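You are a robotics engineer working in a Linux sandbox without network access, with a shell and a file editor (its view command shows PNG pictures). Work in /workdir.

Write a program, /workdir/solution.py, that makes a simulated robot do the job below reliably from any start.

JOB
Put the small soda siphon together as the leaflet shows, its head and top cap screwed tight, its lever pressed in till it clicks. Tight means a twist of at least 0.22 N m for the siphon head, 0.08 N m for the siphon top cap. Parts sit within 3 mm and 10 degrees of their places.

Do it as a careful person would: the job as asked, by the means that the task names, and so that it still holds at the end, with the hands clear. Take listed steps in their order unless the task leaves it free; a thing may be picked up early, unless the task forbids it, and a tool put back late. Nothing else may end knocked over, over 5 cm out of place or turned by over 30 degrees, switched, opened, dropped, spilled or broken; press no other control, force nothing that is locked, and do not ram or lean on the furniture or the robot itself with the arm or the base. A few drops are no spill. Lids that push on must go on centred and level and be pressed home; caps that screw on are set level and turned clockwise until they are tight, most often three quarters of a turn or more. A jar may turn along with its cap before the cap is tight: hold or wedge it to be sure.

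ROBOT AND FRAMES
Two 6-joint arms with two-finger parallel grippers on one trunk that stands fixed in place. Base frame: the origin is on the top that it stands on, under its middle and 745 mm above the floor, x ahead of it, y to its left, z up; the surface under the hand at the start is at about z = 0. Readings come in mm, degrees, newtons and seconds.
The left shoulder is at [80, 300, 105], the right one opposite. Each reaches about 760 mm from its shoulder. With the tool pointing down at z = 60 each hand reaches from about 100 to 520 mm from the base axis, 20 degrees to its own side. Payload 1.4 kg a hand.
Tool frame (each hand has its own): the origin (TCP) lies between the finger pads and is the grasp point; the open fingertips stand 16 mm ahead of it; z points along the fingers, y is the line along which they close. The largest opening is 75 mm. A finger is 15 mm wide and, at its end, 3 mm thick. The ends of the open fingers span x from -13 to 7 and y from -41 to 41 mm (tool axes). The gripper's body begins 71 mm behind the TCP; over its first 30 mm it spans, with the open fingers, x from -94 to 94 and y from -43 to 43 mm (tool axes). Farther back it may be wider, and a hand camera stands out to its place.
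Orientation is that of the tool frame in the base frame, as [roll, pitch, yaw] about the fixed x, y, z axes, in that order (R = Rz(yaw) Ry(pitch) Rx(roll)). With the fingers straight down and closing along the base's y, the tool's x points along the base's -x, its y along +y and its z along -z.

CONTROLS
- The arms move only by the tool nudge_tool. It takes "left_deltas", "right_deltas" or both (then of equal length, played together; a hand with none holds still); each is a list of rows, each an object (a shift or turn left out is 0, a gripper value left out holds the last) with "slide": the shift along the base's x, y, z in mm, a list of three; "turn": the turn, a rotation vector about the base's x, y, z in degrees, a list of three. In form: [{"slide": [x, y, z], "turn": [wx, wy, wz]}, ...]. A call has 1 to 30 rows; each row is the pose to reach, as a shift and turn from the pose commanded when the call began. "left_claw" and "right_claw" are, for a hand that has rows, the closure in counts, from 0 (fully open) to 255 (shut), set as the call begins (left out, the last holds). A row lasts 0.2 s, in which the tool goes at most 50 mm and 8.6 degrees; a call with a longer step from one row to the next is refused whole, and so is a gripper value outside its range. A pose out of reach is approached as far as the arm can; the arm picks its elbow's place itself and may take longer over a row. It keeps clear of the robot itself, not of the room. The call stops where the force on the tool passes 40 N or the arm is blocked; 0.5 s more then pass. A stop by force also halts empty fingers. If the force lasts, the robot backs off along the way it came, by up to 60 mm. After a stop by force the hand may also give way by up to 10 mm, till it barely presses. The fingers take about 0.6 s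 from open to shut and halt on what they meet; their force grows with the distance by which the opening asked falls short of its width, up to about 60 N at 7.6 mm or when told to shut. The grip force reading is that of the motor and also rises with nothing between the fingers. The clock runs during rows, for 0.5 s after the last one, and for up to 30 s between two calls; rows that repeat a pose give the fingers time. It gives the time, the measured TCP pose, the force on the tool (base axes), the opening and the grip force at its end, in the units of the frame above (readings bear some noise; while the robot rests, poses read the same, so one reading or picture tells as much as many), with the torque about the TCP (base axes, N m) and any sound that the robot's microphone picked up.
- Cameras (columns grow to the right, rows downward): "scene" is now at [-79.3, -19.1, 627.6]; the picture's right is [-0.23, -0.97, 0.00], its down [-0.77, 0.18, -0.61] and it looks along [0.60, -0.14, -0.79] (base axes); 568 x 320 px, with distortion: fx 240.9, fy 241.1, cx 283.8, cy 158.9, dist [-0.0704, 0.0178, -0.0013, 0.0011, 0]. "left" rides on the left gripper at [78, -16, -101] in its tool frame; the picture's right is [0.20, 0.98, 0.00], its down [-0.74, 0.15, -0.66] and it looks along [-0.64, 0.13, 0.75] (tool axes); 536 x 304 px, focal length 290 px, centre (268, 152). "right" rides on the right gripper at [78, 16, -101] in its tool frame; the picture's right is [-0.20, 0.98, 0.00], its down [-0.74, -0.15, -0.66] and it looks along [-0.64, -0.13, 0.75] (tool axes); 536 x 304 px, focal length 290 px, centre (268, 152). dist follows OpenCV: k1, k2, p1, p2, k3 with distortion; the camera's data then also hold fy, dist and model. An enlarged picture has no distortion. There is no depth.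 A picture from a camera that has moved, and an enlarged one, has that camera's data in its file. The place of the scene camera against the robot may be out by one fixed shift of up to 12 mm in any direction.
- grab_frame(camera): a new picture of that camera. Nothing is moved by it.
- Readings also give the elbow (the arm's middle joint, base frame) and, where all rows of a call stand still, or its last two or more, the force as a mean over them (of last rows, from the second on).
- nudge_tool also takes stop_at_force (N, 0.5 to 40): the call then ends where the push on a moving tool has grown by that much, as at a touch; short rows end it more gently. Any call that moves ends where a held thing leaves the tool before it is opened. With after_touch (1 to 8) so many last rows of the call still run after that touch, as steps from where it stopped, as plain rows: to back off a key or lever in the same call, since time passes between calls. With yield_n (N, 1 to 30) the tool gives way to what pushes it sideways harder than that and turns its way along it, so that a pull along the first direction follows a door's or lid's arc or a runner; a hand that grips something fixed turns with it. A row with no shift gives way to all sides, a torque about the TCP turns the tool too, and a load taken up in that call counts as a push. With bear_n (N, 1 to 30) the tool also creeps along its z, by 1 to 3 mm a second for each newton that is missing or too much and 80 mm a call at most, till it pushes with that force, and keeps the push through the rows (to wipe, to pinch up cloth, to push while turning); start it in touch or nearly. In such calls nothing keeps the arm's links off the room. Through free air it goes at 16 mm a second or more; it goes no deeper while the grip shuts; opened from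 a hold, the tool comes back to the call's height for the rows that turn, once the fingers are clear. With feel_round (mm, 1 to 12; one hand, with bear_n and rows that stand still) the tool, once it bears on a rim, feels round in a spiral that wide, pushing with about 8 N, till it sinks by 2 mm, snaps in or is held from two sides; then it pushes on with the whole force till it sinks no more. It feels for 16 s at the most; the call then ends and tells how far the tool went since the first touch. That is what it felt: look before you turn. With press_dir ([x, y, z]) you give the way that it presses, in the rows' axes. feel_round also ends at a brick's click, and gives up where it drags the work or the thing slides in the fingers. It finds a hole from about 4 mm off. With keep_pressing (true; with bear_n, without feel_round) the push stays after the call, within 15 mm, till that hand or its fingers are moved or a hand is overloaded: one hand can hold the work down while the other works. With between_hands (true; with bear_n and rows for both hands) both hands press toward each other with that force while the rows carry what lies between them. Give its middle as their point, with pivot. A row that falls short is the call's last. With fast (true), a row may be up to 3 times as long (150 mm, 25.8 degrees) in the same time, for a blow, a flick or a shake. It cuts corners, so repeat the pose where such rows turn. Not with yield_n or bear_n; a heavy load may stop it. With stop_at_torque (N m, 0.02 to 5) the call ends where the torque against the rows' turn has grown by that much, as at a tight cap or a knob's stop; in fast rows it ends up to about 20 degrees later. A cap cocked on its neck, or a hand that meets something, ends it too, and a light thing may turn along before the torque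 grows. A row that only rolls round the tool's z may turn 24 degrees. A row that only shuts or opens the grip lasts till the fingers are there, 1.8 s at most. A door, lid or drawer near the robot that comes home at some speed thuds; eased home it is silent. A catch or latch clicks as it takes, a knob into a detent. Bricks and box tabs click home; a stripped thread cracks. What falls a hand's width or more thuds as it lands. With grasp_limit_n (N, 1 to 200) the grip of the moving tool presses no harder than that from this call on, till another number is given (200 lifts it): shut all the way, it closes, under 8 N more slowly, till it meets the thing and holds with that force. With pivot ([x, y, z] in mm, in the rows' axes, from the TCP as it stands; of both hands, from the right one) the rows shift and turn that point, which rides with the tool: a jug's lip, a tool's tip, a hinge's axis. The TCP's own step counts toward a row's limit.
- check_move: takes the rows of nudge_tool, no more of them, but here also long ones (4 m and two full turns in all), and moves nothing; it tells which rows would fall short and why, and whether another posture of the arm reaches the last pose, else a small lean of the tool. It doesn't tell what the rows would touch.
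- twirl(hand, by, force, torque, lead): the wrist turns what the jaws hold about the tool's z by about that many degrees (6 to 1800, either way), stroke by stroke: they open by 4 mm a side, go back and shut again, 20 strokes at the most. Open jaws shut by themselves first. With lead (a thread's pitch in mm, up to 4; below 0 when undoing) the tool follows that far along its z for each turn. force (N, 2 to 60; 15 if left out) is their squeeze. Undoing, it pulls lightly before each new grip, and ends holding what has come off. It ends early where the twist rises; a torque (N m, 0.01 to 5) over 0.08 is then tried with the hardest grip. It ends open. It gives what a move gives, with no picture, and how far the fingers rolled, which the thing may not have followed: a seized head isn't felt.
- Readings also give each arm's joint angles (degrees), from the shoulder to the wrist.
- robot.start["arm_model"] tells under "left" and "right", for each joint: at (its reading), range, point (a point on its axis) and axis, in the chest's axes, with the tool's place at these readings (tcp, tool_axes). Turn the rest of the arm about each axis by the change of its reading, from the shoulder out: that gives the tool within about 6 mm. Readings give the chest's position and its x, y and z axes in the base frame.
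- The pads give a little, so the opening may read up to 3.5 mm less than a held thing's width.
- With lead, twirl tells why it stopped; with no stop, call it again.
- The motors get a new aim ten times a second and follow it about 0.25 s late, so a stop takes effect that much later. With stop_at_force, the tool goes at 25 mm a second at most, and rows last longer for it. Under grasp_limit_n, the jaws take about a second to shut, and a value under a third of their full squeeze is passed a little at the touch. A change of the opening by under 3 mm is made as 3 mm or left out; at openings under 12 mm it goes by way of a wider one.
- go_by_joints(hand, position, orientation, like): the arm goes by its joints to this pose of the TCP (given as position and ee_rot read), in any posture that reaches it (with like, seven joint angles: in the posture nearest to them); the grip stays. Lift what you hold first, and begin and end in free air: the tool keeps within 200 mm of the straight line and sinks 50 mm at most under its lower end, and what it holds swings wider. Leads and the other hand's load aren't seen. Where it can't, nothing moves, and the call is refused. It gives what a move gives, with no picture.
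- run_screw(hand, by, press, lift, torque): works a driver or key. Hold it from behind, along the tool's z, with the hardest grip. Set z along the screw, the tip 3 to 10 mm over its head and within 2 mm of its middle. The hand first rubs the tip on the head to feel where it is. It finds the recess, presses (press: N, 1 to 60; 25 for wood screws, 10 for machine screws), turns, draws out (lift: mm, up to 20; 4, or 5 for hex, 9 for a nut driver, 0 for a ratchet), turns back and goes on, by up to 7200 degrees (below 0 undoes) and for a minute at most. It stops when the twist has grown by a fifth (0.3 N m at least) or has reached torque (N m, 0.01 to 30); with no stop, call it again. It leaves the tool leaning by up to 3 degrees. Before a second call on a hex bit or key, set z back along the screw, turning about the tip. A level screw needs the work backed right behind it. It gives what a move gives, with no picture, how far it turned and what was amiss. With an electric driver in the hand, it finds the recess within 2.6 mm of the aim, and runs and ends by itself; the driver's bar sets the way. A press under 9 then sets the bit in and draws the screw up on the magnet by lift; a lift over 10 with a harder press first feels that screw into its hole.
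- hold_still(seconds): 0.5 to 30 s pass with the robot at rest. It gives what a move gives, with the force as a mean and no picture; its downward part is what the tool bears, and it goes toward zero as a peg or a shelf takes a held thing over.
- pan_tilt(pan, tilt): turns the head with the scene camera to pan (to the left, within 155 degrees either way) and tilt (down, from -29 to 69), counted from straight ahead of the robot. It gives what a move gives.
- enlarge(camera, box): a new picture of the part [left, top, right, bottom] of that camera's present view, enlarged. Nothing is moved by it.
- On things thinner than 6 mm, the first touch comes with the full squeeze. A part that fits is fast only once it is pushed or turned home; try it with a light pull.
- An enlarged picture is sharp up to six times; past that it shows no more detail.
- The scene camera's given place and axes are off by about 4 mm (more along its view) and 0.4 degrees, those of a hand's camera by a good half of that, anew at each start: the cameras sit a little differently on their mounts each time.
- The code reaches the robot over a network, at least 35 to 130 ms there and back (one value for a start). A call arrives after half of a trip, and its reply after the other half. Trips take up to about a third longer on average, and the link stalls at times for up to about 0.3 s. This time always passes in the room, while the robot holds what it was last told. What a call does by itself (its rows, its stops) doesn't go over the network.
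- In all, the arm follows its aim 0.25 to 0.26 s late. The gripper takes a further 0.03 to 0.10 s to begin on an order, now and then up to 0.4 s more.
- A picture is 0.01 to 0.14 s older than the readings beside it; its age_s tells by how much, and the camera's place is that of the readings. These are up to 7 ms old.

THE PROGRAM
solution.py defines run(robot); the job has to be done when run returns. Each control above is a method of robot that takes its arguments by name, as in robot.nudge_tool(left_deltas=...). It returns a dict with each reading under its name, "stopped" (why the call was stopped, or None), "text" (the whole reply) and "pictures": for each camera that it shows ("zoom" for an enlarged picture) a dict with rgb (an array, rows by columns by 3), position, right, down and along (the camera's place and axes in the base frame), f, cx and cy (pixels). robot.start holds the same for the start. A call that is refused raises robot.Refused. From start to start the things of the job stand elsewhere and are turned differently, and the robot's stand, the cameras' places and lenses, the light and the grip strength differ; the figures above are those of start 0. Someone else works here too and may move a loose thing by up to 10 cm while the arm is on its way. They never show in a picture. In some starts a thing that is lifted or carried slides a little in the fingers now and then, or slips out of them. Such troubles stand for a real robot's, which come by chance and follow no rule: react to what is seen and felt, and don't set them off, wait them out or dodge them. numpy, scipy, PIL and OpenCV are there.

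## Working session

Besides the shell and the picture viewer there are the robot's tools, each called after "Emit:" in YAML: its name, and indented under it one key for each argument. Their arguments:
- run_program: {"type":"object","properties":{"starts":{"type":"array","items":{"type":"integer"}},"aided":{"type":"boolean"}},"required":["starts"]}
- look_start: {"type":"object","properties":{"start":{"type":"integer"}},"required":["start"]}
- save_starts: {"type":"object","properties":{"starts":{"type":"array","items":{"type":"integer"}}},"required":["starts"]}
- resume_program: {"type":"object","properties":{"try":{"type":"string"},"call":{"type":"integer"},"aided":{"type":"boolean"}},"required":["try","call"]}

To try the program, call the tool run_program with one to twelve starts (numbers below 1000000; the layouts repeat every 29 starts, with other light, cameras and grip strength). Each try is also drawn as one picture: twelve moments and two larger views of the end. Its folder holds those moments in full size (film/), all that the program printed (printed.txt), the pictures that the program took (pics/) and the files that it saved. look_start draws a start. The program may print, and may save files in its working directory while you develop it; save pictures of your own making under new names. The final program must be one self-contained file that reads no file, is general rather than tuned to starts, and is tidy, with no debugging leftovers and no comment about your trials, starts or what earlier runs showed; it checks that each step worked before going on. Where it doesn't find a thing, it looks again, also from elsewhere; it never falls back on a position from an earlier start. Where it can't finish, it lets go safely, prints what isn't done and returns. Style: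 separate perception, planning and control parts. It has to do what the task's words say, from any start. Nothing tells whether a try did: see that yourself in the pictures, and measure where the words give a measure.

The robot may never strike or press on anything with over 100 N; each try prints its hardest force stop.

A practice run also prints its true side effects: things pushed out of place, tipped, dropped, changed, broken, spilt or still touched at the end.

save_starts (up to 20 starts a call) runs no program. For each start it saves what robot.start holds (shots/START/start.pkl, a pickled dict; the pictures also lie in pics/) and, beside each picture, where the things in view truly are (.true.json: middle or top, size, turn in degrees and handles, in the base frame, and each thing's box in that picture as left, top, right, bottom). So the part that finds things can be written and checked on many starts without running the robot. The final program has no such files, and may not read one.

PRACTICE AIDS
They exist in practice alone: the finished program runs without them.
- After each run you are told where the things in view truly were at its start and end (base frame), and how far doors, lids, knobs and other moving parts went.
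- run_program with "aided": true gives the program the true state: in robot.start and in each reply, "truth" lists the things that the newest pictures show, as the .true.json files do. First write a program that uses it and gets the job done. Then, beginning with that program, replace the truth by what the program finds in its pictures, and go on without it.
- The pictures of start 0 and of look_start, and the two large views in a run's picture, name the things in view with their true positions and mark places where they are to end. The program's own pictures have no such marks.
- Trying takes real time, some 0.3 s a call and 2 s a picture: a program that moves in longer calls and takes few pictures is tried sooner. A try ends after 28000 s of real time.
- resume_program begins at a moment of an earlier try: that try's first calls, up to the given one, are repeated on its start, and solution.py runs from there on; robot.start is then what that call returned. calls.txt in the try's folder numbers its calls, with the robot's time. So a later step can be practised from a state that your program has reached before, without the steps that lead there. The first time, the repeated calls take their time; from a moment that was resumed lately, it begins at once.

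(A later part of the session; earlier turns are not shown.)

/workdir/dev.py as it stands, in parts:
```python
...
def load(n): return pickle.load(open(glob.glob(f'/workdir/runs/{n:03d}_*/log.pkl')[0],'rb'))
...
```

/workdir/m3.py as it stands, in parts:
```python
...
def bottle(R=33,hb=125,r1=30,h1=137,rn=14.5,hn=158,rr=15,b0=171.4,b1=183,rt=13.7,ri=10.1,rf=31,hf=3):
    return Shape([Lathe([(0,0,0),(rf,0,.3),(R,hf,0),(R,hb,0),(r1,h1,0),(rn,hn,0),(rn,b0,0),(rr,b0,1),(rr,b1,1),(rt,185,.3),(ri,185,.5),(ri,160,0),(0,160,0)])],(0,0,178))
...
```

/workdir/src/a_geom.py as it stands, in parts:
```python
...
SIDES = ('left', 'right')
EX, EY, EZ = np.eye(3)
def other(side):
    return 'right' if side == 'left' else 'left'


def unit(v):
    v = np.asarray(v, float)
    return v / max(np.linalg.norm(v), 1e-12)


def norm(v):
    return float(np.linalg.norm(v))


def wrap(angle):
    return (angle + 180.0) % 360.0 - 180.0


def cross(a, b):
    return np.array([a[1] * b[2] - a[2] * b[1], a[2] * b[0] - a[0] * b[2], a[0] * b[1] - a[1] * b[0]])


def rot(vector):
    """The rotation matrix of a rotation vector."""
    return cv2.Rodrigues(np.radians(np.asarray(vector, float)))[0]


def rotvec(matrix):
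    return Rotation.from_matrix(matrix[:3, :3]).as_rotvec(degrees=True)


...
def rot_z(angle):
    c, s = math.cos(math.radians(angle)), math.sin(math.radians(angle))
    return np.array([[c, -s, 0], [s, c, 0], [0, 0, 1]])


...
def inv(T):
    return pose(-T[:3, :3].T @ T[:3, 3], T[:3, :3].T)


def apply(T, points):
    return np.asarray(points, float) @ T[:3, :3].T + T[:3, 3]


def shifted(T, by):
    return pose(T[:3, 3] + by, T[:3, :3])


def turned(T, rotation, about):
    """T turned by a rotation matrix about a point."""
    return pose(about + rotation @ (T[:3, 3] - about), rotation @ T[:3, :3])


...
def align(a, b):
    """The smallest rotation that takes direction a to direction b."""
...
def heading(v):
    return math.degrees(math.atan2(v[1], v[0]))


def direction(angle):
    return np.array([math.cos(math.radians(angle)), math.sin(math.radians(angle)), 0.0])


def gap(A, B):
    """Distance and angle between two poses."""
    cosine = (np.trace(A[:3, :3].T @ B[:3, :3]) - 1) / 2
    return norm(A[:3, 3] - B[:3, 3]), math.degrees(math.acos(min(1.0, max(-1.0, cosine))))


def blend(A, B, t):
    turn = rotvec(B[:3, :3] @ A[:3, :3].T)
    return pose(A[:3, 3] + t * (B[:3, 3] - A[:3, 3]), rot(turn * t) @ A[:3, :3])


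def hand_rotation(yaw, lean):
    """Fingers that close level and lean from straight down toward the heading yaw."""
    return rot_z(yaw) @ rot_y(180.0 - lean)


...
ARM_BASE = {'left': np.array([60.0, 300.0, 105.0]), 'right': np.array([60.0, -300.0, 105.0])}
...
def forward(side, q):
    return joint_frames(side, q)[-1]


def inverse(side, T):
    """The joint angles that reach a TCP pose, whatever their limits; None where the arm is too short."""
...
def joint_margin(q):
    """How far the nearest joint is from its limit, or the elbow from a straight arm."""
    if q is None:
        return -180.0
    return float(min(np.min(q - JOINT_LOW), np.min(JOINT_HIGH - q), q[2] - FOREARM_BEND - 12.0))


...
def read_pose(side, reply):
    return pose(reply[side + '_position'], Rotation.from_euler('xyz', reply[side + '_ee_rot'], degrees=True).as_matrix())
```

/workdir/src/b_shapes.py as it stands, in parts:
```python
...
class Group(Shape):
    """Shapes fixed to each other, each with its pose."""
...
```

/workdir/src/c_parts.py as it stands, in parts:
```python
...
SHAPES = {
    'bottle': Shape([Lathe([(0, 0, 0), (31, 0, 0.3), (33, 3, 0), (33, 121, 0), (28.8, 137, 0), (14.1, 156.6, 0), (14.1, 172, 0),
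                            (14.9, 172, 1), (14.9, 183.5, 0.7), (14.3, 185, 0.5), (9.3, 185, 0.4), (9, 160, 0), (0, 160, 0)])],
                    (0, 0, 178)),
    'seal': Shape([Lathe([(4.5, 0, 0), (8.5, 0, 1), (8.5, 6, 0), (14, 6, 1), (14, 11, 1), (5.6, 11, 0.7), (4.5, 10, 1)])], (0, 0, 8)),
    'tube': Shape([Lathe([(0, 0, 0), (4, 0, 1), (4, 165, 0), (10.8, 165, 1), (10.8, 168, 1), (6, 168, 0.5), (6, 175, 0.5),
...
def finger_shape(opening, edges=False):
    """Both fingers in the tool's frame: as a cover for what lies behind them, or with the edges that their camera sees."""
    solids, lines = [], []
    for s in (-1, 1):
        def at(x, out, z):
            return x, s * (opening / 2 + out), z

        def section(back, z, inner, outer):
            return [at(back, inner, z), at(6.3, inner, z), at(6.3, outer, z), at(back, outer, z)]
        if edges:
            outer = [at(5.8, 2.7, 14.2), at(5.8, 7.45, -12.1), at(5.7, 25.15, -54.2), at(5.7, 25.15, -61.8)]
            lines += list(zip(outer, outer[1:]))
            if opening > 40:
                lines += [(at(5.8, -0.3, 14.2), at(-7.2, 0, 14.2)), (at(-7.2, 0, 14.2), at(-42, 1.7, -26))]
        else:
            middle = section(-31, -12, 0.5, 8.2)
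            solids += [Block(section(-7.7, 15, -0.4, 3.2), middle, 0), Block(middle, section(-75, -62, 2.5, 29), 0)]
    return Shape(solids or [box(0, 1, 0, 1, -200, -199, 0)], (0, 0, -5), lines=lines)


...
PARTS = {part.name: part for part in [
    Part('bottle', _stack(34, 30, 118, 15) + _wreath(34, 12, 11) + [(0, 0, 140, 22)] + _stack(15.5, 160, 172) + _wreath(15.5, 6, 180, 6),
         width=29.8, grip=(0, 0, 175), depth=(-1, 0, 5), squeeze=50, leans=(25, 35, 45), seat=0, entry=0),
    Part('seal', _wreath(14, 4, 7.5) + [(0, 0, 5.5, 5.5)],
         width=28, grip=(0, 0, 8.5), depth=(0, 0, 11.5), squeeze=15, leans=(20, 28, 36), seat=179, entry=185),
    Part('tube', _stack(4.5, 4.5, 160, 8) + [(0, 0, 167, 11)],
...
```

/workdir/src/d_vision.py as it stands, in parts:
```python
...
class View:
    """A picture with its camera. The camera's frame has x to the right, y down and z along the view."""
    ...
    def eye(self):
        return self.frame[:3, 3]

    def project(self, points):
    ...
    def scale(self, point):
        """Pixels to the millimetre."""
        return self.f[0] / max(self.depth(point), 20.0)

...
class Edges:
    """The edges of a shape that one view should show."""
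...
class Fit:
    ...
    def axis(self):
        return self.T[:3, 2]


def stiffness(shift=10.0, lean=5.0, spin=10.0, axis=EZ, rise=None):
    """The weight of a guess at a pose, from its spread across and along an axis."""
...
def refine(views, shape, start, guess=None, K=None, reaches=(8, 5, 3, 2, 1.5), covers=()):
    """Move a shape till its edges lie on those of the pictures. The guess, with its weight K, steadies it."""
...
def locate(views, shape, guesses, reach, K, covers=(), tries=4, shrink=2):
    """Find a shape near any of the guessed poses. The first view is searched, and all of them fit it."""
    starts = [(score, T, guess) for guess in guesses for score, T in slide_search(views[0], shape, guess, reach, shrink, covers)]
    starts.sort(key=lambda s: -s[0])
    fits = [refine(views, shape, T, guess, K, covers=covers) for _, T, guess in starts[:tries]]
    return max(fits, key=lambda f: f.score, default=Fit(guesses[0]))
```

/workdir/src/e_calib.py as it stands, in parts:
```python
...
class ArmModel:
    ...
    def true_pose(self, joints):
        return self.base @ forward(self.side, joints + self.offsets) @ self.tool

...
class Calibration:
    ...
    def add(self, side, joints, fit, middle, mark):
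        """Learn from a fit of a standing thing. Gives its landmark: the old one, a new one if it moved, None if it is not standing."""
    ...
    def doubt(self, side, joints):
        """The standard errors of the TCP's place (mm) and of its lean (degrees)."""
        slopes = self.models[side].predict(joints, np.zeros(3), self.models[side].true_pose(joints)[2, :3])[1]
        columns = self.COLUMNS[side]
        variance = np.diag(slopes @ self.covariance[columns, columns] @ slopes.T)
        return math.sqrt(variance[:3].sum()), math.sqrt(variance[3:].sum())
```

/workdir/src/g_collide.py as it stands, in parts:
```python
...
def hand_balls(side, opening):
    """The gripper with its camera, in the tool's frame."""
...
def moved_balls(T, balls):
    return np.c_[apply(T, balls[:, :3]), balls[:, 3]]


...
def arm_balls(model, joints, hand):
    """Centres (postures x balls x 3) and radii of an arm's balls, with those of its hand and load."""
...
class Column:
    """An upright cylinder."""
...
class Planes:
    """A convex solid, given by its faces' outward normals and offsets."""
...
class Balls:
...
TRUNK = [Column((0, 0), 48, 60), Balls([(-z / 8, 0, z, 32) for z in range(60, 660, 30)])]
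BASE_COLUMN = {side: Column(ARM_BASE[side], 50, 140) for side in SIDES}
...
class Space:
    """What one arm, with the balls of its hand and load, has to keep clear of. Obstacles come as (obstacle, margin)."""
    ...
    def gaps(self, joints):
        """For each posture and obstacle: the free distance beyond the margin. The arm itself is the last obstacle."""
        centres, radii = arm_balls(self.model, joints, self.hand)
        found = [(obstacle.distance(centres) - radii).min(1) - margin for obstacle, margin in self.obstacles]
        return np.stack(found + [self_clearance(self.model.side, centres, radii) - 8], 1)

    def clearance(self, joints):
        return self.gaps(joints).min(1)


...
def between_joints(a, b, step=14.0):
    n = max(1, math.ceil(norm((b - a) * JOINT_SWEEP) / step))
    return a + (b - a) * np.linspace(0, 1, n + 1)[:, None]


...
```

View /workdir/tmp/a.png

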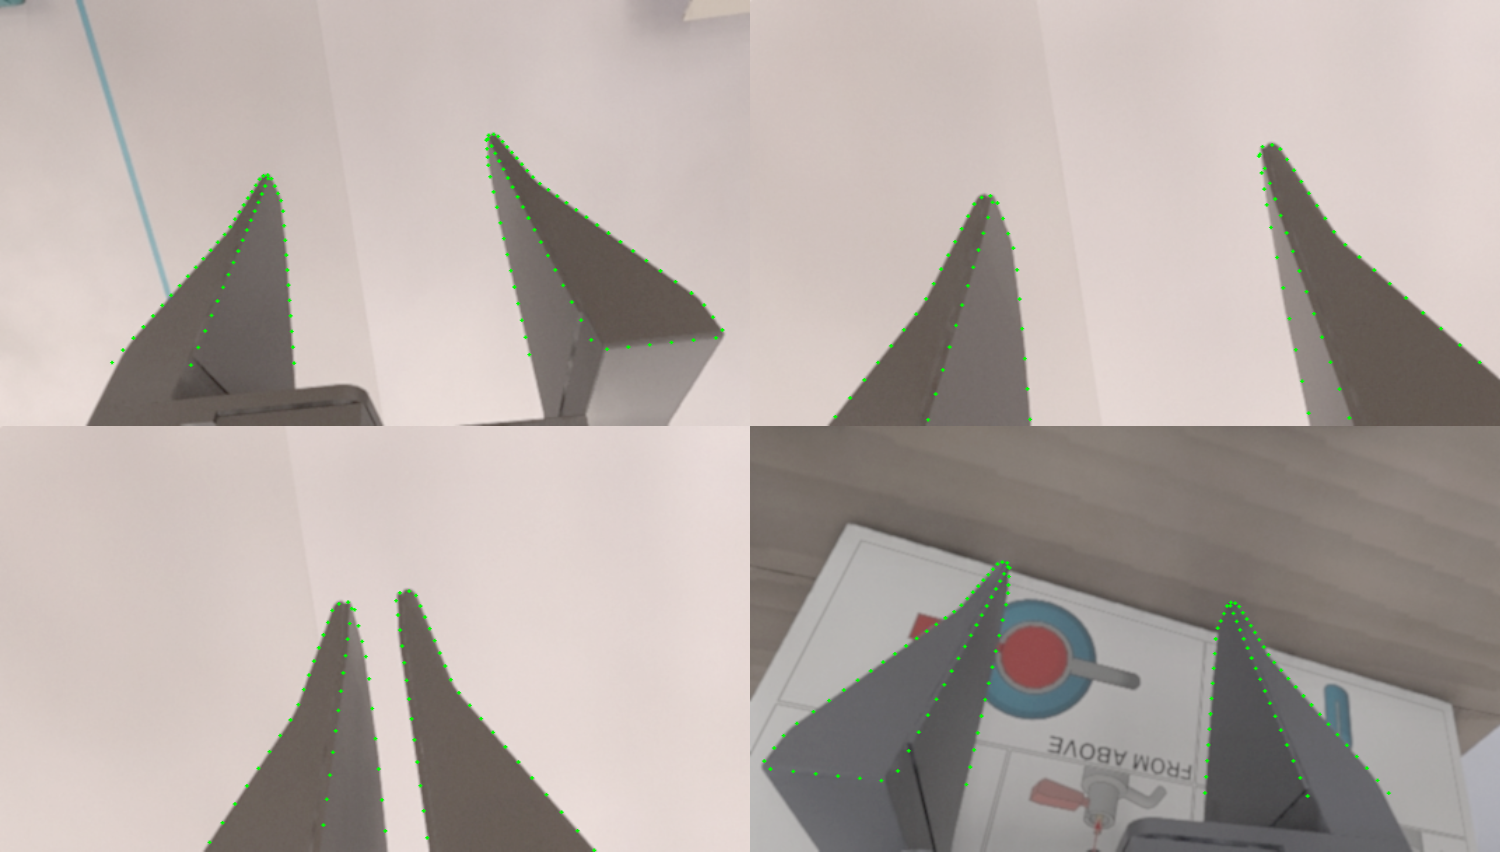

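```bash
cd /workdir; python3 - <<'EOF'
s=open('src/c_parts.py').read()
s=s.replace("outer = [at(5.8, 2.7, 14.2), at(5.8, 7.45, -12.1), at(5.7, 25.15, -54.2), at(5.7, 25.15, -61.8)]","outer = [at(5.85, 2.75, 14.3), at(5.85, 7.5, -12.2), at(5.9, 25.1, -54.3), at(5.9, 25.1, -62.2)]")
s=s.replace("lines += [(at(5.8, -0.3, 14.2), at(-7.2, 0, 14.2)), (at(-7.2, 0, 14.2), at(-42, 1.7, -26))]","lines += [(at(5.85, -0.4, 14.3), at(-7.7, 0, 14.3)), (at(-7.7, 0, 14.3), at(-42, 1.65, -25.7))]")
open('src/c_parts.py','w').write(s)
EOF
cat > src/k_hand.py <<'EOF'


# =====================================================================================
# Control: the link to the robot and the two hands
# =====================================================================================

class Trouble(Exception):
    """A step has gone wrong. It can be tried again after a new look."""


class Link:
    """The robot's tools, and the newest readings that they gave."""

    def __init__(self, robot):
        self.robot = robot
        self.note(robot.start)

    def note(self, reply):
        self.readings = reply
        self.poses = {side: read_pose(side, reply) for side in SIDES}

    def call(self, tool, **arguments):
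        try:
            reply = getattr(self.robot, tool)(**arguments)
        except self.robot.Refused as refusal:
            raise Trouble(f'{tool} was refused: {refusal}') from None
        if 'clock' in reply:
            self.note(reply)
        return reply


def eased(costs):
    """Indices into a path, whose steps cost so many rows each, for rows that start and end gently."""
    total = np.cumsum(np.r_[0.0, costs])
    count = 1
    while True:
        k = np.arange(count) + 0.75
        rates = np.minimum(1.0, np.minimum(k, k[::-1]) / 2.0)
        if rates.sum() >= total[-1]:
            return np.interp(np.cumsum(rates) / rates.sum() * total[-1], total + 1e-9 * np.arange(len(total)), np.arange(len(total)))
        count += 1


class Hand:
    """An arm with its gripper. Poses are true ones, as far as the calibration knows; the aim is the joints' command."""

    PLAY = 0.11

    def __init__(self, link, model):
        self.link, self.model, self.side = link, model, model.side
        self.aim = self.read
        self.play = 0.0
        self.claw = 0
        self.load = None

    @property
    def read(self):
        return inverse(self.side, self.link.poses[self.side])

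    @property
    def joints(self):
        return self.read + (self.play, 0, 0, 0, 0, 0)

    @property
    def pose(self):
        return self.model.true_pose(self.joints)

    @property
    def opening(self):
        return self.link.readings[self.side + '_grip_width']

    @property
    def force(self):
        return np.array(self.link.readings[self.side + '_contact_force'], float)

    @property
    def torque(self):
        return np.array(self.link.readings[self.side + '_wrist_torque'], float)

    @property
    def lag(self):
        """How far the TCP is from its aim: large where it presses on something."""
        return self.link.poses[self.side][:3, 3] - forward(self.side, self.aim)[:3, 3]

    def balls(self, opening=None):
        own = hand_balls(self.side, self.opening if opening is None else opening)
        return own if self.load is None else np.vstack([own, moved_balls(self.load.in_hand, self.load.part.balls)])

    def joints_for(self, T):
        joints = self.model.joints_for(T)
        if joint_margin(joints) < -1:
            raise Trouble(f'the {self.side} hand cannot reach its goal')
        return joints

    def send(self, aims, **options):
        """One call, with a row for each aim. Gives the reply."""
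        start, before = forward(self.side, self.aim), self.read[0]
        rows = [{'slide': (T[:3, 3] - start[:3, 3]).tolist(), 'turn': rotvec(T[:3, :3] @ start[:3, :3].T).tolist()}
                for T in (forward(self.side, aim) for aim in aims)]
        reply = self.link.call('nudge_tool', **{self.side + '_deltas': rows}, **options)
        for swing in np.diff([before] + [aim[0] + before - self.aim[0] for aim in aims[:-1]] + [self.read[0]]):
            self.play = float(np.clip(self.play - swing, -self.PLAY, self.PLAY))
        self.aim = self.read if reply['stopped'] or 'bear_n' in options else aims[-1]
        return reply

    def follow(self, path, speed=36.0, turn=7.5, **options):
        """Run through a dense path of aims at so many millimetres and degrees a row. Gives why it stopped, or None."""
        path = np.array(path)
        poses = [forward(self.side, aim) for aim in path]
        costs = np.array([max(np.divide(gap(a, b), (speed, turn))) for a, b in zip(poses, poses[1:])])
        costs = np.maximum(costs, np.abs(np.diff(path, axis=0)).max(1) / 10.0)
        calls = math.ceil(costs.sum() / 24 + 1e-6)
        ends = np.minimum(np.searchsorted(np.cumsum(costs), costs.sum() * np.arange(1, calls + 1) / calls) + 1, len(costs))
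        for first, last in zip(np.r_[0, ends[:-1]], ends):
            at = first + eased(costs[first:last])
            stopped = self.send(np.stack([np.interp(at, np.arange(len(path)), q) for q in path.T], 1), **options)['stopped']
            if stopped:
                return stopped
        return None

    def _require(self, stopped):
        if stopped:
            raise Trouble(f'the {self.side} hand was stopped: {stopped}')

    def travel(self, corners, speed=36.0):
        """Follow a planned path through free air."""
        corners = [self.aim] + list(corners[1:])
        self._require(self.follow(np.vstack([self.aim] + [between_joints(a, b, 8.0)[1:] for a, b in zip(corners, corners[1:])]), speed))
        if norm(self.lag) > 9:
            self.send([self.aim])
        if norm(self.lag) > 9:
            self.aim = self.read
            raise Trouble(f'the {self.side} hand fell short of its goal')

    def sweep(self, poses, keep_lag=False, **options):
        """Go through closely spaced poses. The aim's present lead over the joints is kept, or fades out."""
        lead = self.aim - self.joints
        fade = np.ones(len(poses)) if keep_lag else np.linspace(1, 0, len(poses) + 1)[1:]
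        return self.follow([self.aim] + [self.joints_for(T) + lead * share for T, share in zip(poses, fade)], **options)

    def line(self, goal, speed=12.0, keep_lag=False):
        start = self.pose
        count = 1 + int(max(np.divide(gap(start, goal), (5.0, 2.0))))
        self._require(self.sweep([blend(start, goal, (k + 1) / count) for k in range(count)], keep_lag, speed=speed, turn=5.0))

    def correct(self, goal, gain=1.0):
        self._require(self.send([self.aim + gain * (self.joints_for(goal) - self.joints)])['stopped'])

    def miss(self, goal, point=(0, 0, 0)):
        """From a point of the tool's frame to where it would be with the hand at the goal."""
        return apply(goal, point) - apply(self.pose, point)

    def reach(self, goal, point=(0, 0, 0), across=0.6, rise=1.0, tries=5, speed=12.0):
        """Go to a pose in a straight line, and creep till a point of the tool's frame is that near to its place."""
        if max(np.divide(gap(self.pose, goal), (4.0, 2.0))) > 1:
            self.line(goal, speed)
        for attempt in range(tries):
            miss = self.miss(goal, point)
            if norm(miss[:2]) <= across and abs(miss[2]) <= rise and gap(self.pose, goal)[1] < 0.8:
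                break
            if norm(self.lag) > 7:
                raise Trouble(f'the {self.side} hand is held back')
            self.correct(goal, 1.0 if attempt < 2 else 0.75)

    def set_claw(self, counts, **options):
        self.claw = counts
        return self.send([self.aim], **{self.side + '_claw': counts}, **options)

    def open(self, width=75.0):
        self.load = None
        self.set_claw(int(round(255 * (1 - min(width, 75.0) / 75.0))), grasp_limit_n=200)

    def close(self, force):
        """Shut the fingers with that force, and wait till they rest. Gives the opening."""
        self.set_claw(255, grasp_limit_n=force)
        for _ in range(4):
            before = self.opening
            self.send([self.aim])
            if abs(self.opening - before) < 0.5:
                break
        return self.opening
EOF
cat > src/f_scene.py <<'EOF'


# =====================================================================================
# Perception: what is known of the things
# =====================================================================================

class Thing:
    """A part as last seen: its pose T on the table, or in_hand in the tool's frame, and how far off that may be."""

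    def __init__(self, part):
        self.part, self.name = part, part.name
        self.T = self.in_hand = self.landmark = None
        self.doubt = 0.0

    @property
    def standing(self):
        return self.T[2, 2] > 0.98

    @property
    def middle(self):
        return apply(self.T, self.part.shape.middle)

    def place(self, T, doubt):
        self.T, self.doubt = T, doubt


def upright(T, about):
    """T set truly upright, by a turn about a point of its own frame."""
    return turned(T, align(T[:3, 2], EZ), apply(T, about))


class World:
    """The parts, the order in which they have been fitted, and the things that stay where they are."""

    def __init__(self):
        self.things = {name: Thing(part) for name, part in PARTS.items()}
        self.bottle = self.things['bottle']
        self.fitted = {}
        self.fixtures = []
        self.stand = None

    def loose(self):
        return [thing for thing in self.things.values() if thing.T is not None and thing.name not in self.fitted]

    def members(self):
        """The siphon so far: its parts with their poses on the bottle."""
        return {'bottle': np.eye(4), **self.fitted}

    def siphon_shape(self):
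        shown = {name: T for name, T in self.members().items() if 'head' not in self.fitted or name not in ('seal', 'tube')}
        top = max(T[2, 3] + PARTS[name].balls[:, 2].max() for name, T in shown.items() if name != 'plunger')
        return Group([(SHAPES[name], T) for name, T in shown.items()], (0, 0, top - 3))

    def balls_of(self, thing):
        if thing is self.bottle:
            return np.vstack([moved_balls(thing.T @ T, PARTS[name].balls) for name, T in self.members().items()])
        return moved_balls(thing.T, thing.part.balls)
EOF
cat > src/h_plan.py <<'EOF'


# =====================================================================================
# Planning: grasps and postures
# =====================================================================================

TABLE = Planes([0, 0, 1, 0])


def grasp_pose(part, spin, lean):
    """The tool's pose in a part's frame."""
    rotation = hand_rotation(spin, lean)
    return pose(part.grip - rotation @ part.depth, rotation)


def backed(T, distance):
    """A tool pose drawn back from what it grips, along its fingers and a little upward."""
    return shifted(T, distance * unit(0.4 * EZ - T[:3, 2]))


def open_width(part):
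    return min(75.0, part.width + 22.0)


class Planner:
    """Chooses postures that the arms can reach and that keep clear of everything known."""

    def __init__(self, world, hands):
        self.world, self.hands = world, hands

    def arm_obstacle(self, hand, joints=None):
        centres, radii = arm_balls(hand.model, hand.joints if joints is None else joints, hand.balls())
        return Balls(np.c_[centres.reshape(-1, 3), np.tile(radii, len(centres))])

    def space(self, hand, balls=None, ignore=(), other_arm=True, table=0.0):
        """The obstacles for a hand. Things named in ignore are left out."""
        obstacles = [(TABLE, table), (BASE_COLUMN[other(hand.side)], 5)] + [(solid, 5) for solid in TRUNK] + self.world.fixtures
        obstacles += [(Balls(self.world.balls_of(thing)), thing.doubt / 2) for thing in self.world.loose() if thing.name not in ignore]
        if self.world.stand is not None and 'stand' not in ignore:
            obstacles += [(Column(self.world.stand, 41, 13), 3), (Column(self.world.stand, 24, 51), 3)]
        if other_arm:
            obstacles.append((self.arm_obstacle(self.hands[other(hand.side)]), 10))
        return Space(hand.model, hand.balls() if balls is None else balls, obstacles)

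    @staticmethod
    def rate(space, poses, least=4.0):
        """The smallest joint margin and the smallest clearance over some poses; None if one is out of reach."""
        joints = []
        for T in poses:
            joints.append(space.model.joints_for(T))
            if joint_margin(joints[-1]) < least:
                return None
        return min(map(joint_margin, joints)), float(space.clearance(np.array(joints)).min())

    def matings(self, hand, part, in_hand, site, spins=None):
        """Seated poses of a held part on the bottle at the site, best first, each with its merit."""
        space = self.space(hand, hand_balls(hand.side, part.width + 8), ('bottle', part.name), other_arm=False)
        space.obstacles.append((Column(site, 35, 135), 0))
        found = []
        for spin in np.arange(0, 360, 10) if spins is None else spins:
            seat = pose((site[0], site[1], part.seat), rot_z(spin))
            tool = seat @ inv(in_hand)
            rating = self.rate(space, [shifted(tool, EZ * (part.entry - part.seat + 14)), tool])
            if rating and rating[1] > 4:
                aside = abs(wrap(heading(-tool[:3, 0] + tool[:3, 2]) - heading(tool[:3, 3] - ARM_BASE[hand.side])))
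                found.append((min(rating[0], 15) + min(rating[1], 20) / 2 - aside / 30, seat))
        return sorted(found, key=lambda option: -option[0])

    def grasps(self, thing):
        """Tool poses in the part's frame that suit the way it lies, each with how much it is disliked."""
        part, up = thing.part, thing.T[2, :3]
        if thing.standing:
            spins = (0, 180) if part.name == 'lever' else np.arange(0, 360, 15)
            leans = [(sign * lean, 1.5 * k + (6 if sign < 0 else 0)) for k, lean in enumerate(part.leans) for sign in (1, -1)]
        else:
            spins = (heading(up), heading(up) + 180)
            leans = [(lean, abs(abs(lean) - 65) / 10 + (3 if lean < 0 else 0)) for lean in range(-104, 105, 8)]
        return [(grasp_pose(part, spin, lean), lean, dislike) for spin in spins for lean, dislike in leans]

    def picks(self, thing, site, sides=SIDES):
        """Ways to pick a thing up so that it can be fitted at the site, best first: (merit, hand, tool pose in its frame)."""
        found = []
        for hand in (self.hands[side] for side in sides):
            balls = hand_balls(hand.side, open_width(thing.part))
            space, mating = self.space(hand, balls, (thing.name,), other_arm=False, table=-14), {}
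            floor = Space(hand.model, balls, [(TABLE, 0)])
            for grasp, lean, dislike in self.grasps(thing):
                tool = thing.T @ grasp
                rating = self.rate(space, [tool, backed(tool, 50), shifted(tool, EZ * (60 if thing.name == 'tube' else 25))])
                if not rating or rating[1] < 5 or floor.gaps(hand.model.joints_for(tool))[0, 0] < -1:
                    continue
                if lean not in mating:
                    mating[lean] = self.matings(hand, thing.part, inv(grasp), site)
                if mating[lean]:
                    aside = abs(hand.model.joints_for(tool)[5])
                    found.append((min(rating[0], 15) + min(rating[1], 25) / 2 + mating[lean][0][0] / 2 - dislike - aside / 40, hand, grasp))
        return sorted(found, key=lambda option: -option[0])

    def rests(self, hand, shun=None):
        """A posture out of the way, also of an obstacle to be shunned."""
        space = self.space(hand, other_arm=False)
        if shun is not None:
            space.obstacles.append((shun, 10))
        outward = 1 if hand.side == 'left' else -1
        postures = np.array([(outward * swing, shoulder, elbow, pitch, 0, 0) for swing in (10, -10, 30, 55, 80, -30)
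                             for shoulder, elbow, pitch in ((-25, 90, 55), (-30, 75, 50), (-35, 110, 60))], float)
        return postures[np.argmax(np.minimum(space.clearance(postures), 55) - 0.5 * np.arange(len(postures)))]

    def lookouts(self, hand, point, blind, busy):
        """Postures from which a hand's camera sees a point from across a blind direction and past a busy arm, best first."""
        space = self.space(hand, hand_balls(hand.side, 75), other_arm=False)
        space.obstacles.append((busy, 5))
        found = []
        for yaw in range(-180, 180, 15):
            for lean in (30, 45, 60):
                for distance in (185, 215):
                    rotation = hand_rotation(yaw, lean)
                    sight = hand_rotation(yaw, lean + 24)[:, 2]
                    tool = pose(point - distance * sight - rotation @ (78, 0, -101), rotation)
                    rating = self.rate(space, [tool])
                    if rating and rating[1] > 14:
                        clear = busy.distance(point - np.linspace(25, distance, 12)[:, None] * sight).min()
                        merit = 30 * abs(cross(direction(yaw), direction(blind))[2]) + min(rating[1], 35) / 3 + min(rating[0], 10) / 2
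                        found.append((merit + min(clear, 12) - distance / 15 - abs(lean - 45) / 10, space.model.joints_for(tool)))
        return sorted(found, key=lambda option: -option[0])
EOF
cat > src/f_sight.py <<'EOF'


# =====================================================================================
# Perception: taking pictures and measuring in them
# =====================================================================================

def corners_of(balls):
    """Points that span some balls."""
    return (balls[:, None, :3] + balls[:, None, 3:] * np.vstack([np.eye(3), -np.eye(3)])).reshape(-1, 3)


class Eyes:
    """The three cameras. A hand's camera is placed by the calibration and by the look of its own fingers."""

    def __init__(self, link, hands, calibration, world):
        self.link, self.hands, self.calibration, self.world = link, hands, calibration, world
        self.whole = {name: View(picture) for name, picture in link.readings['pictures'].items()}
        self.given = {side: inv(link.poses[side]) @ self.whole[side].frame for side in SIDES}
        self.mounts = dict(self.given)

    def measure_mount(self, hand):
        """Find a camera's place on its hand from the open fingers. Tells whether they were seen well."""
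        view = View(self.link.call('grab_frame', camera=hand.side)['pictures'][hand.side])
        self.given[hand.side] = view.frame = inv(self.link.poses[hand.side]) @ view.frame
        shape = finger_shape(hand.opening, edges=True)
        shape.middle = view.eye
        fits = [refine([view], shape, pose(start), np.eye(4), stiffness(2.5, 0.2, 0.2), (12, 8, 5, 3, 2, 1.5))
                for start in [(0, 0, 0), (3, 0, 3), (-3, 0, -3), (3, 0, -3), (-3, 0, 3)]]
        best = max(fits, key=lambda fit: fit.score)
        if best.score > 0.7:
            self.mounts[hand.side] = inv(best.T) @ view.frame
        return best.score > 0.7

    def camera(self, name):
        """A camera as it stands now, for working out what it would show."""
        if name in SIDES:
            self.whole[name].frame = self.hands[name].pose @ self.mounts[name]
        return self.whole[name]

    def picture(self, name, points=None, margin=0.0):
        """A new view, enlarged to show the points with a margin of so many millimetres."""
        box = None
        if points is not None:
            camera = self.camera(name)
            pixels = camera.project(points)
            half = (pixels.max(0) - pixels.min(0)) / 2 + margin * camera.scale(np.mean(points, 0))
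            half = camera.size / 2 * np.clip(np.max(2 * half / camera.size), 1 / 6, 1)
            middle = np.clip((pixels.max(0) + pixels.min(0)) / 2, half, camera.size - half)
            if half[0] < 0.45 * camera.size[0]:
                box = [round(float(v), 1) for v in np.clip(np.r_[middle - half, middle + half], 0, np.tile(camera.size, 2))]
        reply = self.link.call('enlarge', camera=name, box=box) if box else self.link.call('grab_frame', camera=name)
        view = View(reply['pictures']['zoom' if box else name])
        if name in SIDES:
            self.link.poses[name] = view.frame @ inv(self.given[name])
            view.frame = self.hands[name].pose @ self.mounts[name]
        elif not box:
            self.whole[name] = view
        view.covers = [(finger_shape(hand.opening), hand.pose) for hand in self.hands.values()
                       if points is None or norm(hand.pose[:3, 3] - np.mean(points, 0)) < 130 or hand.side == name]
        return view

    def sight(self, hand, thing, reach=None):
        """Find a thing on the table near where it was, with a hand's camera. Tells whether it was there."""
        reach = thing.doubt + 4 + 2.5 * self.calibration.doubt(hand.side, hand.joints)[0] if reach is None else reach
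        siphon = thing is self.world.bottle
        shape = self.world.siphon_shape() if siphon else thing.part.shape
        balls = self.world.balls_of(thing)
        balls = balls[balls[:, 2] > balls[:, 2].max() - 70]
        view = self.picture(hand.side, corners_of(balls), reach)
        if hand.load:
            view.covers.append((hand.load.part.shape, hand.pose @ hand.load.in_hand))
        unsure = thing.doubt > 5 and not thing.part.round
        guesses = [turned(thing.T, rot_z(turn), thing.middle) for turn in ((0, -8, 8, -16, 16) if unsure else (0,))]
        fit = locate([view], shape, guesses, reach, stiffness(reach, 4, 10, thing.T[:3, 2]))
        trace('sight ' + thing.name, view, [(shape, fit.T)], fit)
        if fit.score < 0.5:
            return False
        before = hand.pose
        if thing.standing:
            middle = shape.middle + (12 * EZ if thing.name == 'tube' else 0)
            thing.landmark = None if thing.name == 'tube' else self.calibration.add(hand.side, hand.joints, fit, middle, thing.landmark)
        T = hand.pose @ inv(before) @ fit.T
        thing.place(upright(T, shape.middle) if thing.landmark is not None else T, 1.0)
        return True

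    def inspect(self, hand, reach=5.0):
        """Measure how a hand holds its load. Tells whether the load was seen."""
        thing, guess = hand.load, hand.pose @ hand.load.in_hand
        balls = moved_balls(guess, thing.part.balls)
        view = self.picture(hand.side, corners_of(balls[np.linalg.norm(balls[:, :3] - hand.pose[:3, 3], axis=1) < 75]), reach + 2)
        fit = self.fit_load(view, hand, reach)
        trace('inspect ' + thing.name, view, [(thing.part.shape, fit.T)], fit)
        if fit.score > 0.4:
            thing.in_hand = inv(hand.pose) @ fit.T
        return fit.score > 0.4

    @staticmethod
    def fit_load(view, hand, reach, covers=()):
        guess, across = hand.pose @ hand.load.in_hand, hand.pose[:3, 1]
        K = stiffness(reach, 1.5, 5, across, rise=0.8)
        turns = (0, -6, 6) if reach > 3 else (0,)
        return locate([view], hand.load.part.shape, [turned(guess, rot(across * turn), hand.pose[:3, 3]) for turn in turns], reach, K, covers)
EOF
cat > src/x_dev.py <<'EOF'


import pickle, os, builtins
np.set_printoptions(precision=2, suppress=True, linewidth=200)
_f = open('out.txt', 'w')
def print(*a, **k):
    builtins.print(*a, file=_f, flush=True, **k)
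os.makedirs('tr', exist_ok=True); _n = [0]
def trace(tag, view, items, fit=None):
    _n[0] += 1; k = 1.5
    im = cv2.resize(view.rgb[..., ::-1], None, fx=k, fy=k, interpolation=cv2.INTER_CUBIC)
    for shape, T in items:
        e = Edges(view, shape, T, spacing=6)
        if len(e):
            for p in e.pixels(T)[0]: cv2.circle(im, tuple(int(v) for v in np.round(((p+.5)*k-.5)*16)), 14, (0,255,0), -1, cv2.LINE_AA, 4)
    text = f'{_n[0]} {tag}' + (f' {fit.score:.2f} n{fit.count:.0f}' if fit else '')
    cv2.putText(im, text, (3, 18), 0, 0.6, (0,255,255), 2); cv2.imwrite(f'tr/{_n[0]:03d}.jpg', im)
    pickle.dump(dict(tag=tag, rgb=view.rgb, frame=view.frame, f=view.f, centre=view.centre, dist=view.dist, poses=[T for _, T in items], covers=[T for _, T in view.covers], fit=fit and (fit.score, fit.T)), open(f'tr/{_n[0]:03d}.pkl', 'wb'))
    print('  #', text, *([fit.position, 'axis', np.degrees(fit.axis[:2])] if fit else []))
NAMES = {'bottle':'small siphon bottle','seal':'neck seal','tube':'dip tube','head':'siphon head','plunger':'valve plunger','lever':'siphon lever','spring':'valve spring','cap':'siphon top cap'}
def state(hand, tag=''):
    r = hand.link.readings
    print(f'{tag} t{r["clock"]} {hand.side} p', hand.pose[:3,3], 'lag', hand.lag, 'F', hand.force, 'M', hand.torque, 'w', hand.opening, r[hand.side+'_grip_force'], r['stopped'] if 'stopped' in r else '', {k: v for k, v in r.items() if not k.startswith(('left', 'right', 'chest', 'head pan', 'clock', 'text', 'pictures', 'stopped', 'truth'))})
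def truth_all(job):
    T = {}
    for pan in (25, -25):
        job.link.call('pan_tilt', pan=pan, tilt=55); T.update({t['name']: t for t in job.link.call('grab_frame', camera='scene')['truth']})
    return T
def truth_survey(job, wall):
    T = truth_all(job); w = job.world; w.fixtures = [(Planes(wall), 10)]
    for n, t in T.items():
        c = t['centre']; s = t['size']
        if 'leaflet' in n or 'box' in n:
            b = box(-s[0]/2, s[0]/2, -s[1]/2, s[1]/2, -50, s[2]); w.fixtures.append((Planes(b.planes, pose((c[0], c[1], 0), rot_z(t['yaw']))), 5))
        if 'stand' in n: w.stand = np.array(c)
    for n, full in NAMES.items():
        if full not in T: print('no truth', n); continue
        t = T[full]; c = np.array(t['centre']); th = w.things[n]; print(n, t)
        if n == 'lever': R = rot_z(t['yaw']); th.place(pose(c - R @ (26.4, 0, 7), R), 4)
        elif n == 'head': th.place(pose(c - (0, 0, 13)), 4)
        else: th.place(pose((c[0], c[1], t['foot_top_z'][0])), 4)
    return T
EOF
```

```text
(no output)
```

```bash
cd /workdir; python3 - <<'EOF'
import json,glob
for s in range(20):
    T={}
    for f in glob.glob(f'shots/{s}/pics/*.true.json'):
        for t in json.load(open(f))['things']: T[t['name']]=t
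    print(s,'; '.join(f"{n.split()[-1]} {int(t['centre'][0])},{int(t['centre'][1])}"+(f" y{t['yaw']:.0f} t{t['tilt']}" if n.split()[-1] in('head','leaflet') else '') for n,t in T.items() if 'stand' not in n))
EOF
```

```text
0 bottle 331,57; seal 259,216; tube 496,-14; plunger 358,-58; spring 438,-229; head 396,-142 y-134 t104; lever 205,-148; cap 224,-15; leaflet 755,-280 y-178 t0
1 bottle 364,47; seal 264,236; tube 538,289; plunger 452,220; spring 410,189; head 404,478 y156 t104; lever 178,-65; cap 109,50; box 202,-442; leaflet 784,206 y-140 t0
2 bottle 200,26; seal 355,370; tube 390,261; plunger 315,-205; head 233,130 y17 t104; lever 455,-92; cap 484,-216; box 655,-470; leaflet 595,448 y-93 t0
3 bottle 108,-132; seal 374,27; tube 330,127; plunger 141,-236; head 199,248 y-7 t104; lever 487,-218; cap 252,-361; leaflet 557,363 y-95 t0; box 605,-520
4 bottle 398,102; seal 269,227; tube 354,214; plunger 239,-321; spring 490,-188; head 170,158 y104 t104; lever 279,-166; cap 347,-316; leaflet 568,384 y-95 t0; box 605,-520
5 bottle 169,5; seal 322,168; tube 414,214; head 530,236 y139 t104; lever 258,31; cap 156,-136; box 166,-477; leaflet 740,160 y-130 t0
6 bottle 151,-130; seal 411,-178; tube 599,18; plunger 236,26; spring 386,-87; head 393,83 y-18 t89; lever 308,-4; cap 348,-144; leaflet 727,-274 y179 t0
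7 bottle 246,1; seal 450,348; tube 382,203; plunger 185,119; spring 224,-98; head 240,308 y0 t104; lever 33,-181; cap 282,130; leaflet 655,146 y-136 t0; box 95,-477
8 bottle 295,97; seal 389,161; tube 479,331; plunger 202,11; spring 435,96; lever 293,222; cap 190,-95; box 166,-407; leaflet 746,254 y-140 t0
9 bottle 394,-171; seal 308,256; tube 400,276; plunger 209,181; head 357,441 y-47 t104; lever 299,-68; cap 402,71; leaflet 611,387 y-85 t0; box 655,-470
10 bottle 130,-74; seal 157,166; tube 335,155; plunger 185,-246; spring 385,-234; head 241,282 y96 t104; lever 252,-229; cap 432,24; leaflet 521,444 y-86 t0; box 555,-470
11 bottle 452,345; seal 284,91; tube 419,220; plunger 172,-33; spring 74,88; head 339,-9 y-18 t104; lever 177,72; cap 46,150; leaflet 684,248 y-135 t0
12 bottle 280,384; seal 376,67; tube 537,310; plunger 282,219; head 607,422 y-70 t104; lever 273,68; cap 234,-116; box 166,-407
13 bottle 365,-246; seal 491,67; tube 364,227; plunger 404,90; spring 226,236; head 275,354 y107 t104; lever 501,-61; cap 238,44; leaflet 576,434 y-95 t0; box 655,-470
14 bottle 417,292; seal 333,125; tube 493,188; plunger 181,175; spring 86,134; head 214,116 y-120 t104; lever 238,-293; cap 267,14; box 131,-513; leaflet 717,110 y-134 t0
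15 bottle 478,-17; seal 219,100; tube 407,160; plunger 174,-135; head 132,83 y166 t89; lever 349,-91; cap 517,-291; leaflet 599,345 y-90 t0; box 655,-570
16 bottle 323,197; seal 272,43; tube 498,232; plunger 134,-66; spring 205,-34; head 387,112 y-23 t104; lever 330,-3; cap 175,212; box 202,-442; leaflet 757,158 y-138 t0
17 bottle 227,-68; seal 145,149; tube 511,276; plunger 442,171; spring 417,216; head 427,51 y-64 t104; lever 304,-175; cap 69,-141; box 202,-442; leaflet 772,198 y-142 t0
18 bottle 465,88; seal 588,380; tube 398,282; plunger 284,205; head 483,372 y-150 t104; lever 335,-14; cap 211,-63; box 237,-407; leaflet 792,239 y-136 t0
19 bottle 412,40; seal 288,285; tube 433,312; plunger 47,129; head 538,408 y-111 t104; lever 255,227; cap 325,-51; box 166,-407; leaflet 719,250 y-133 t0
```

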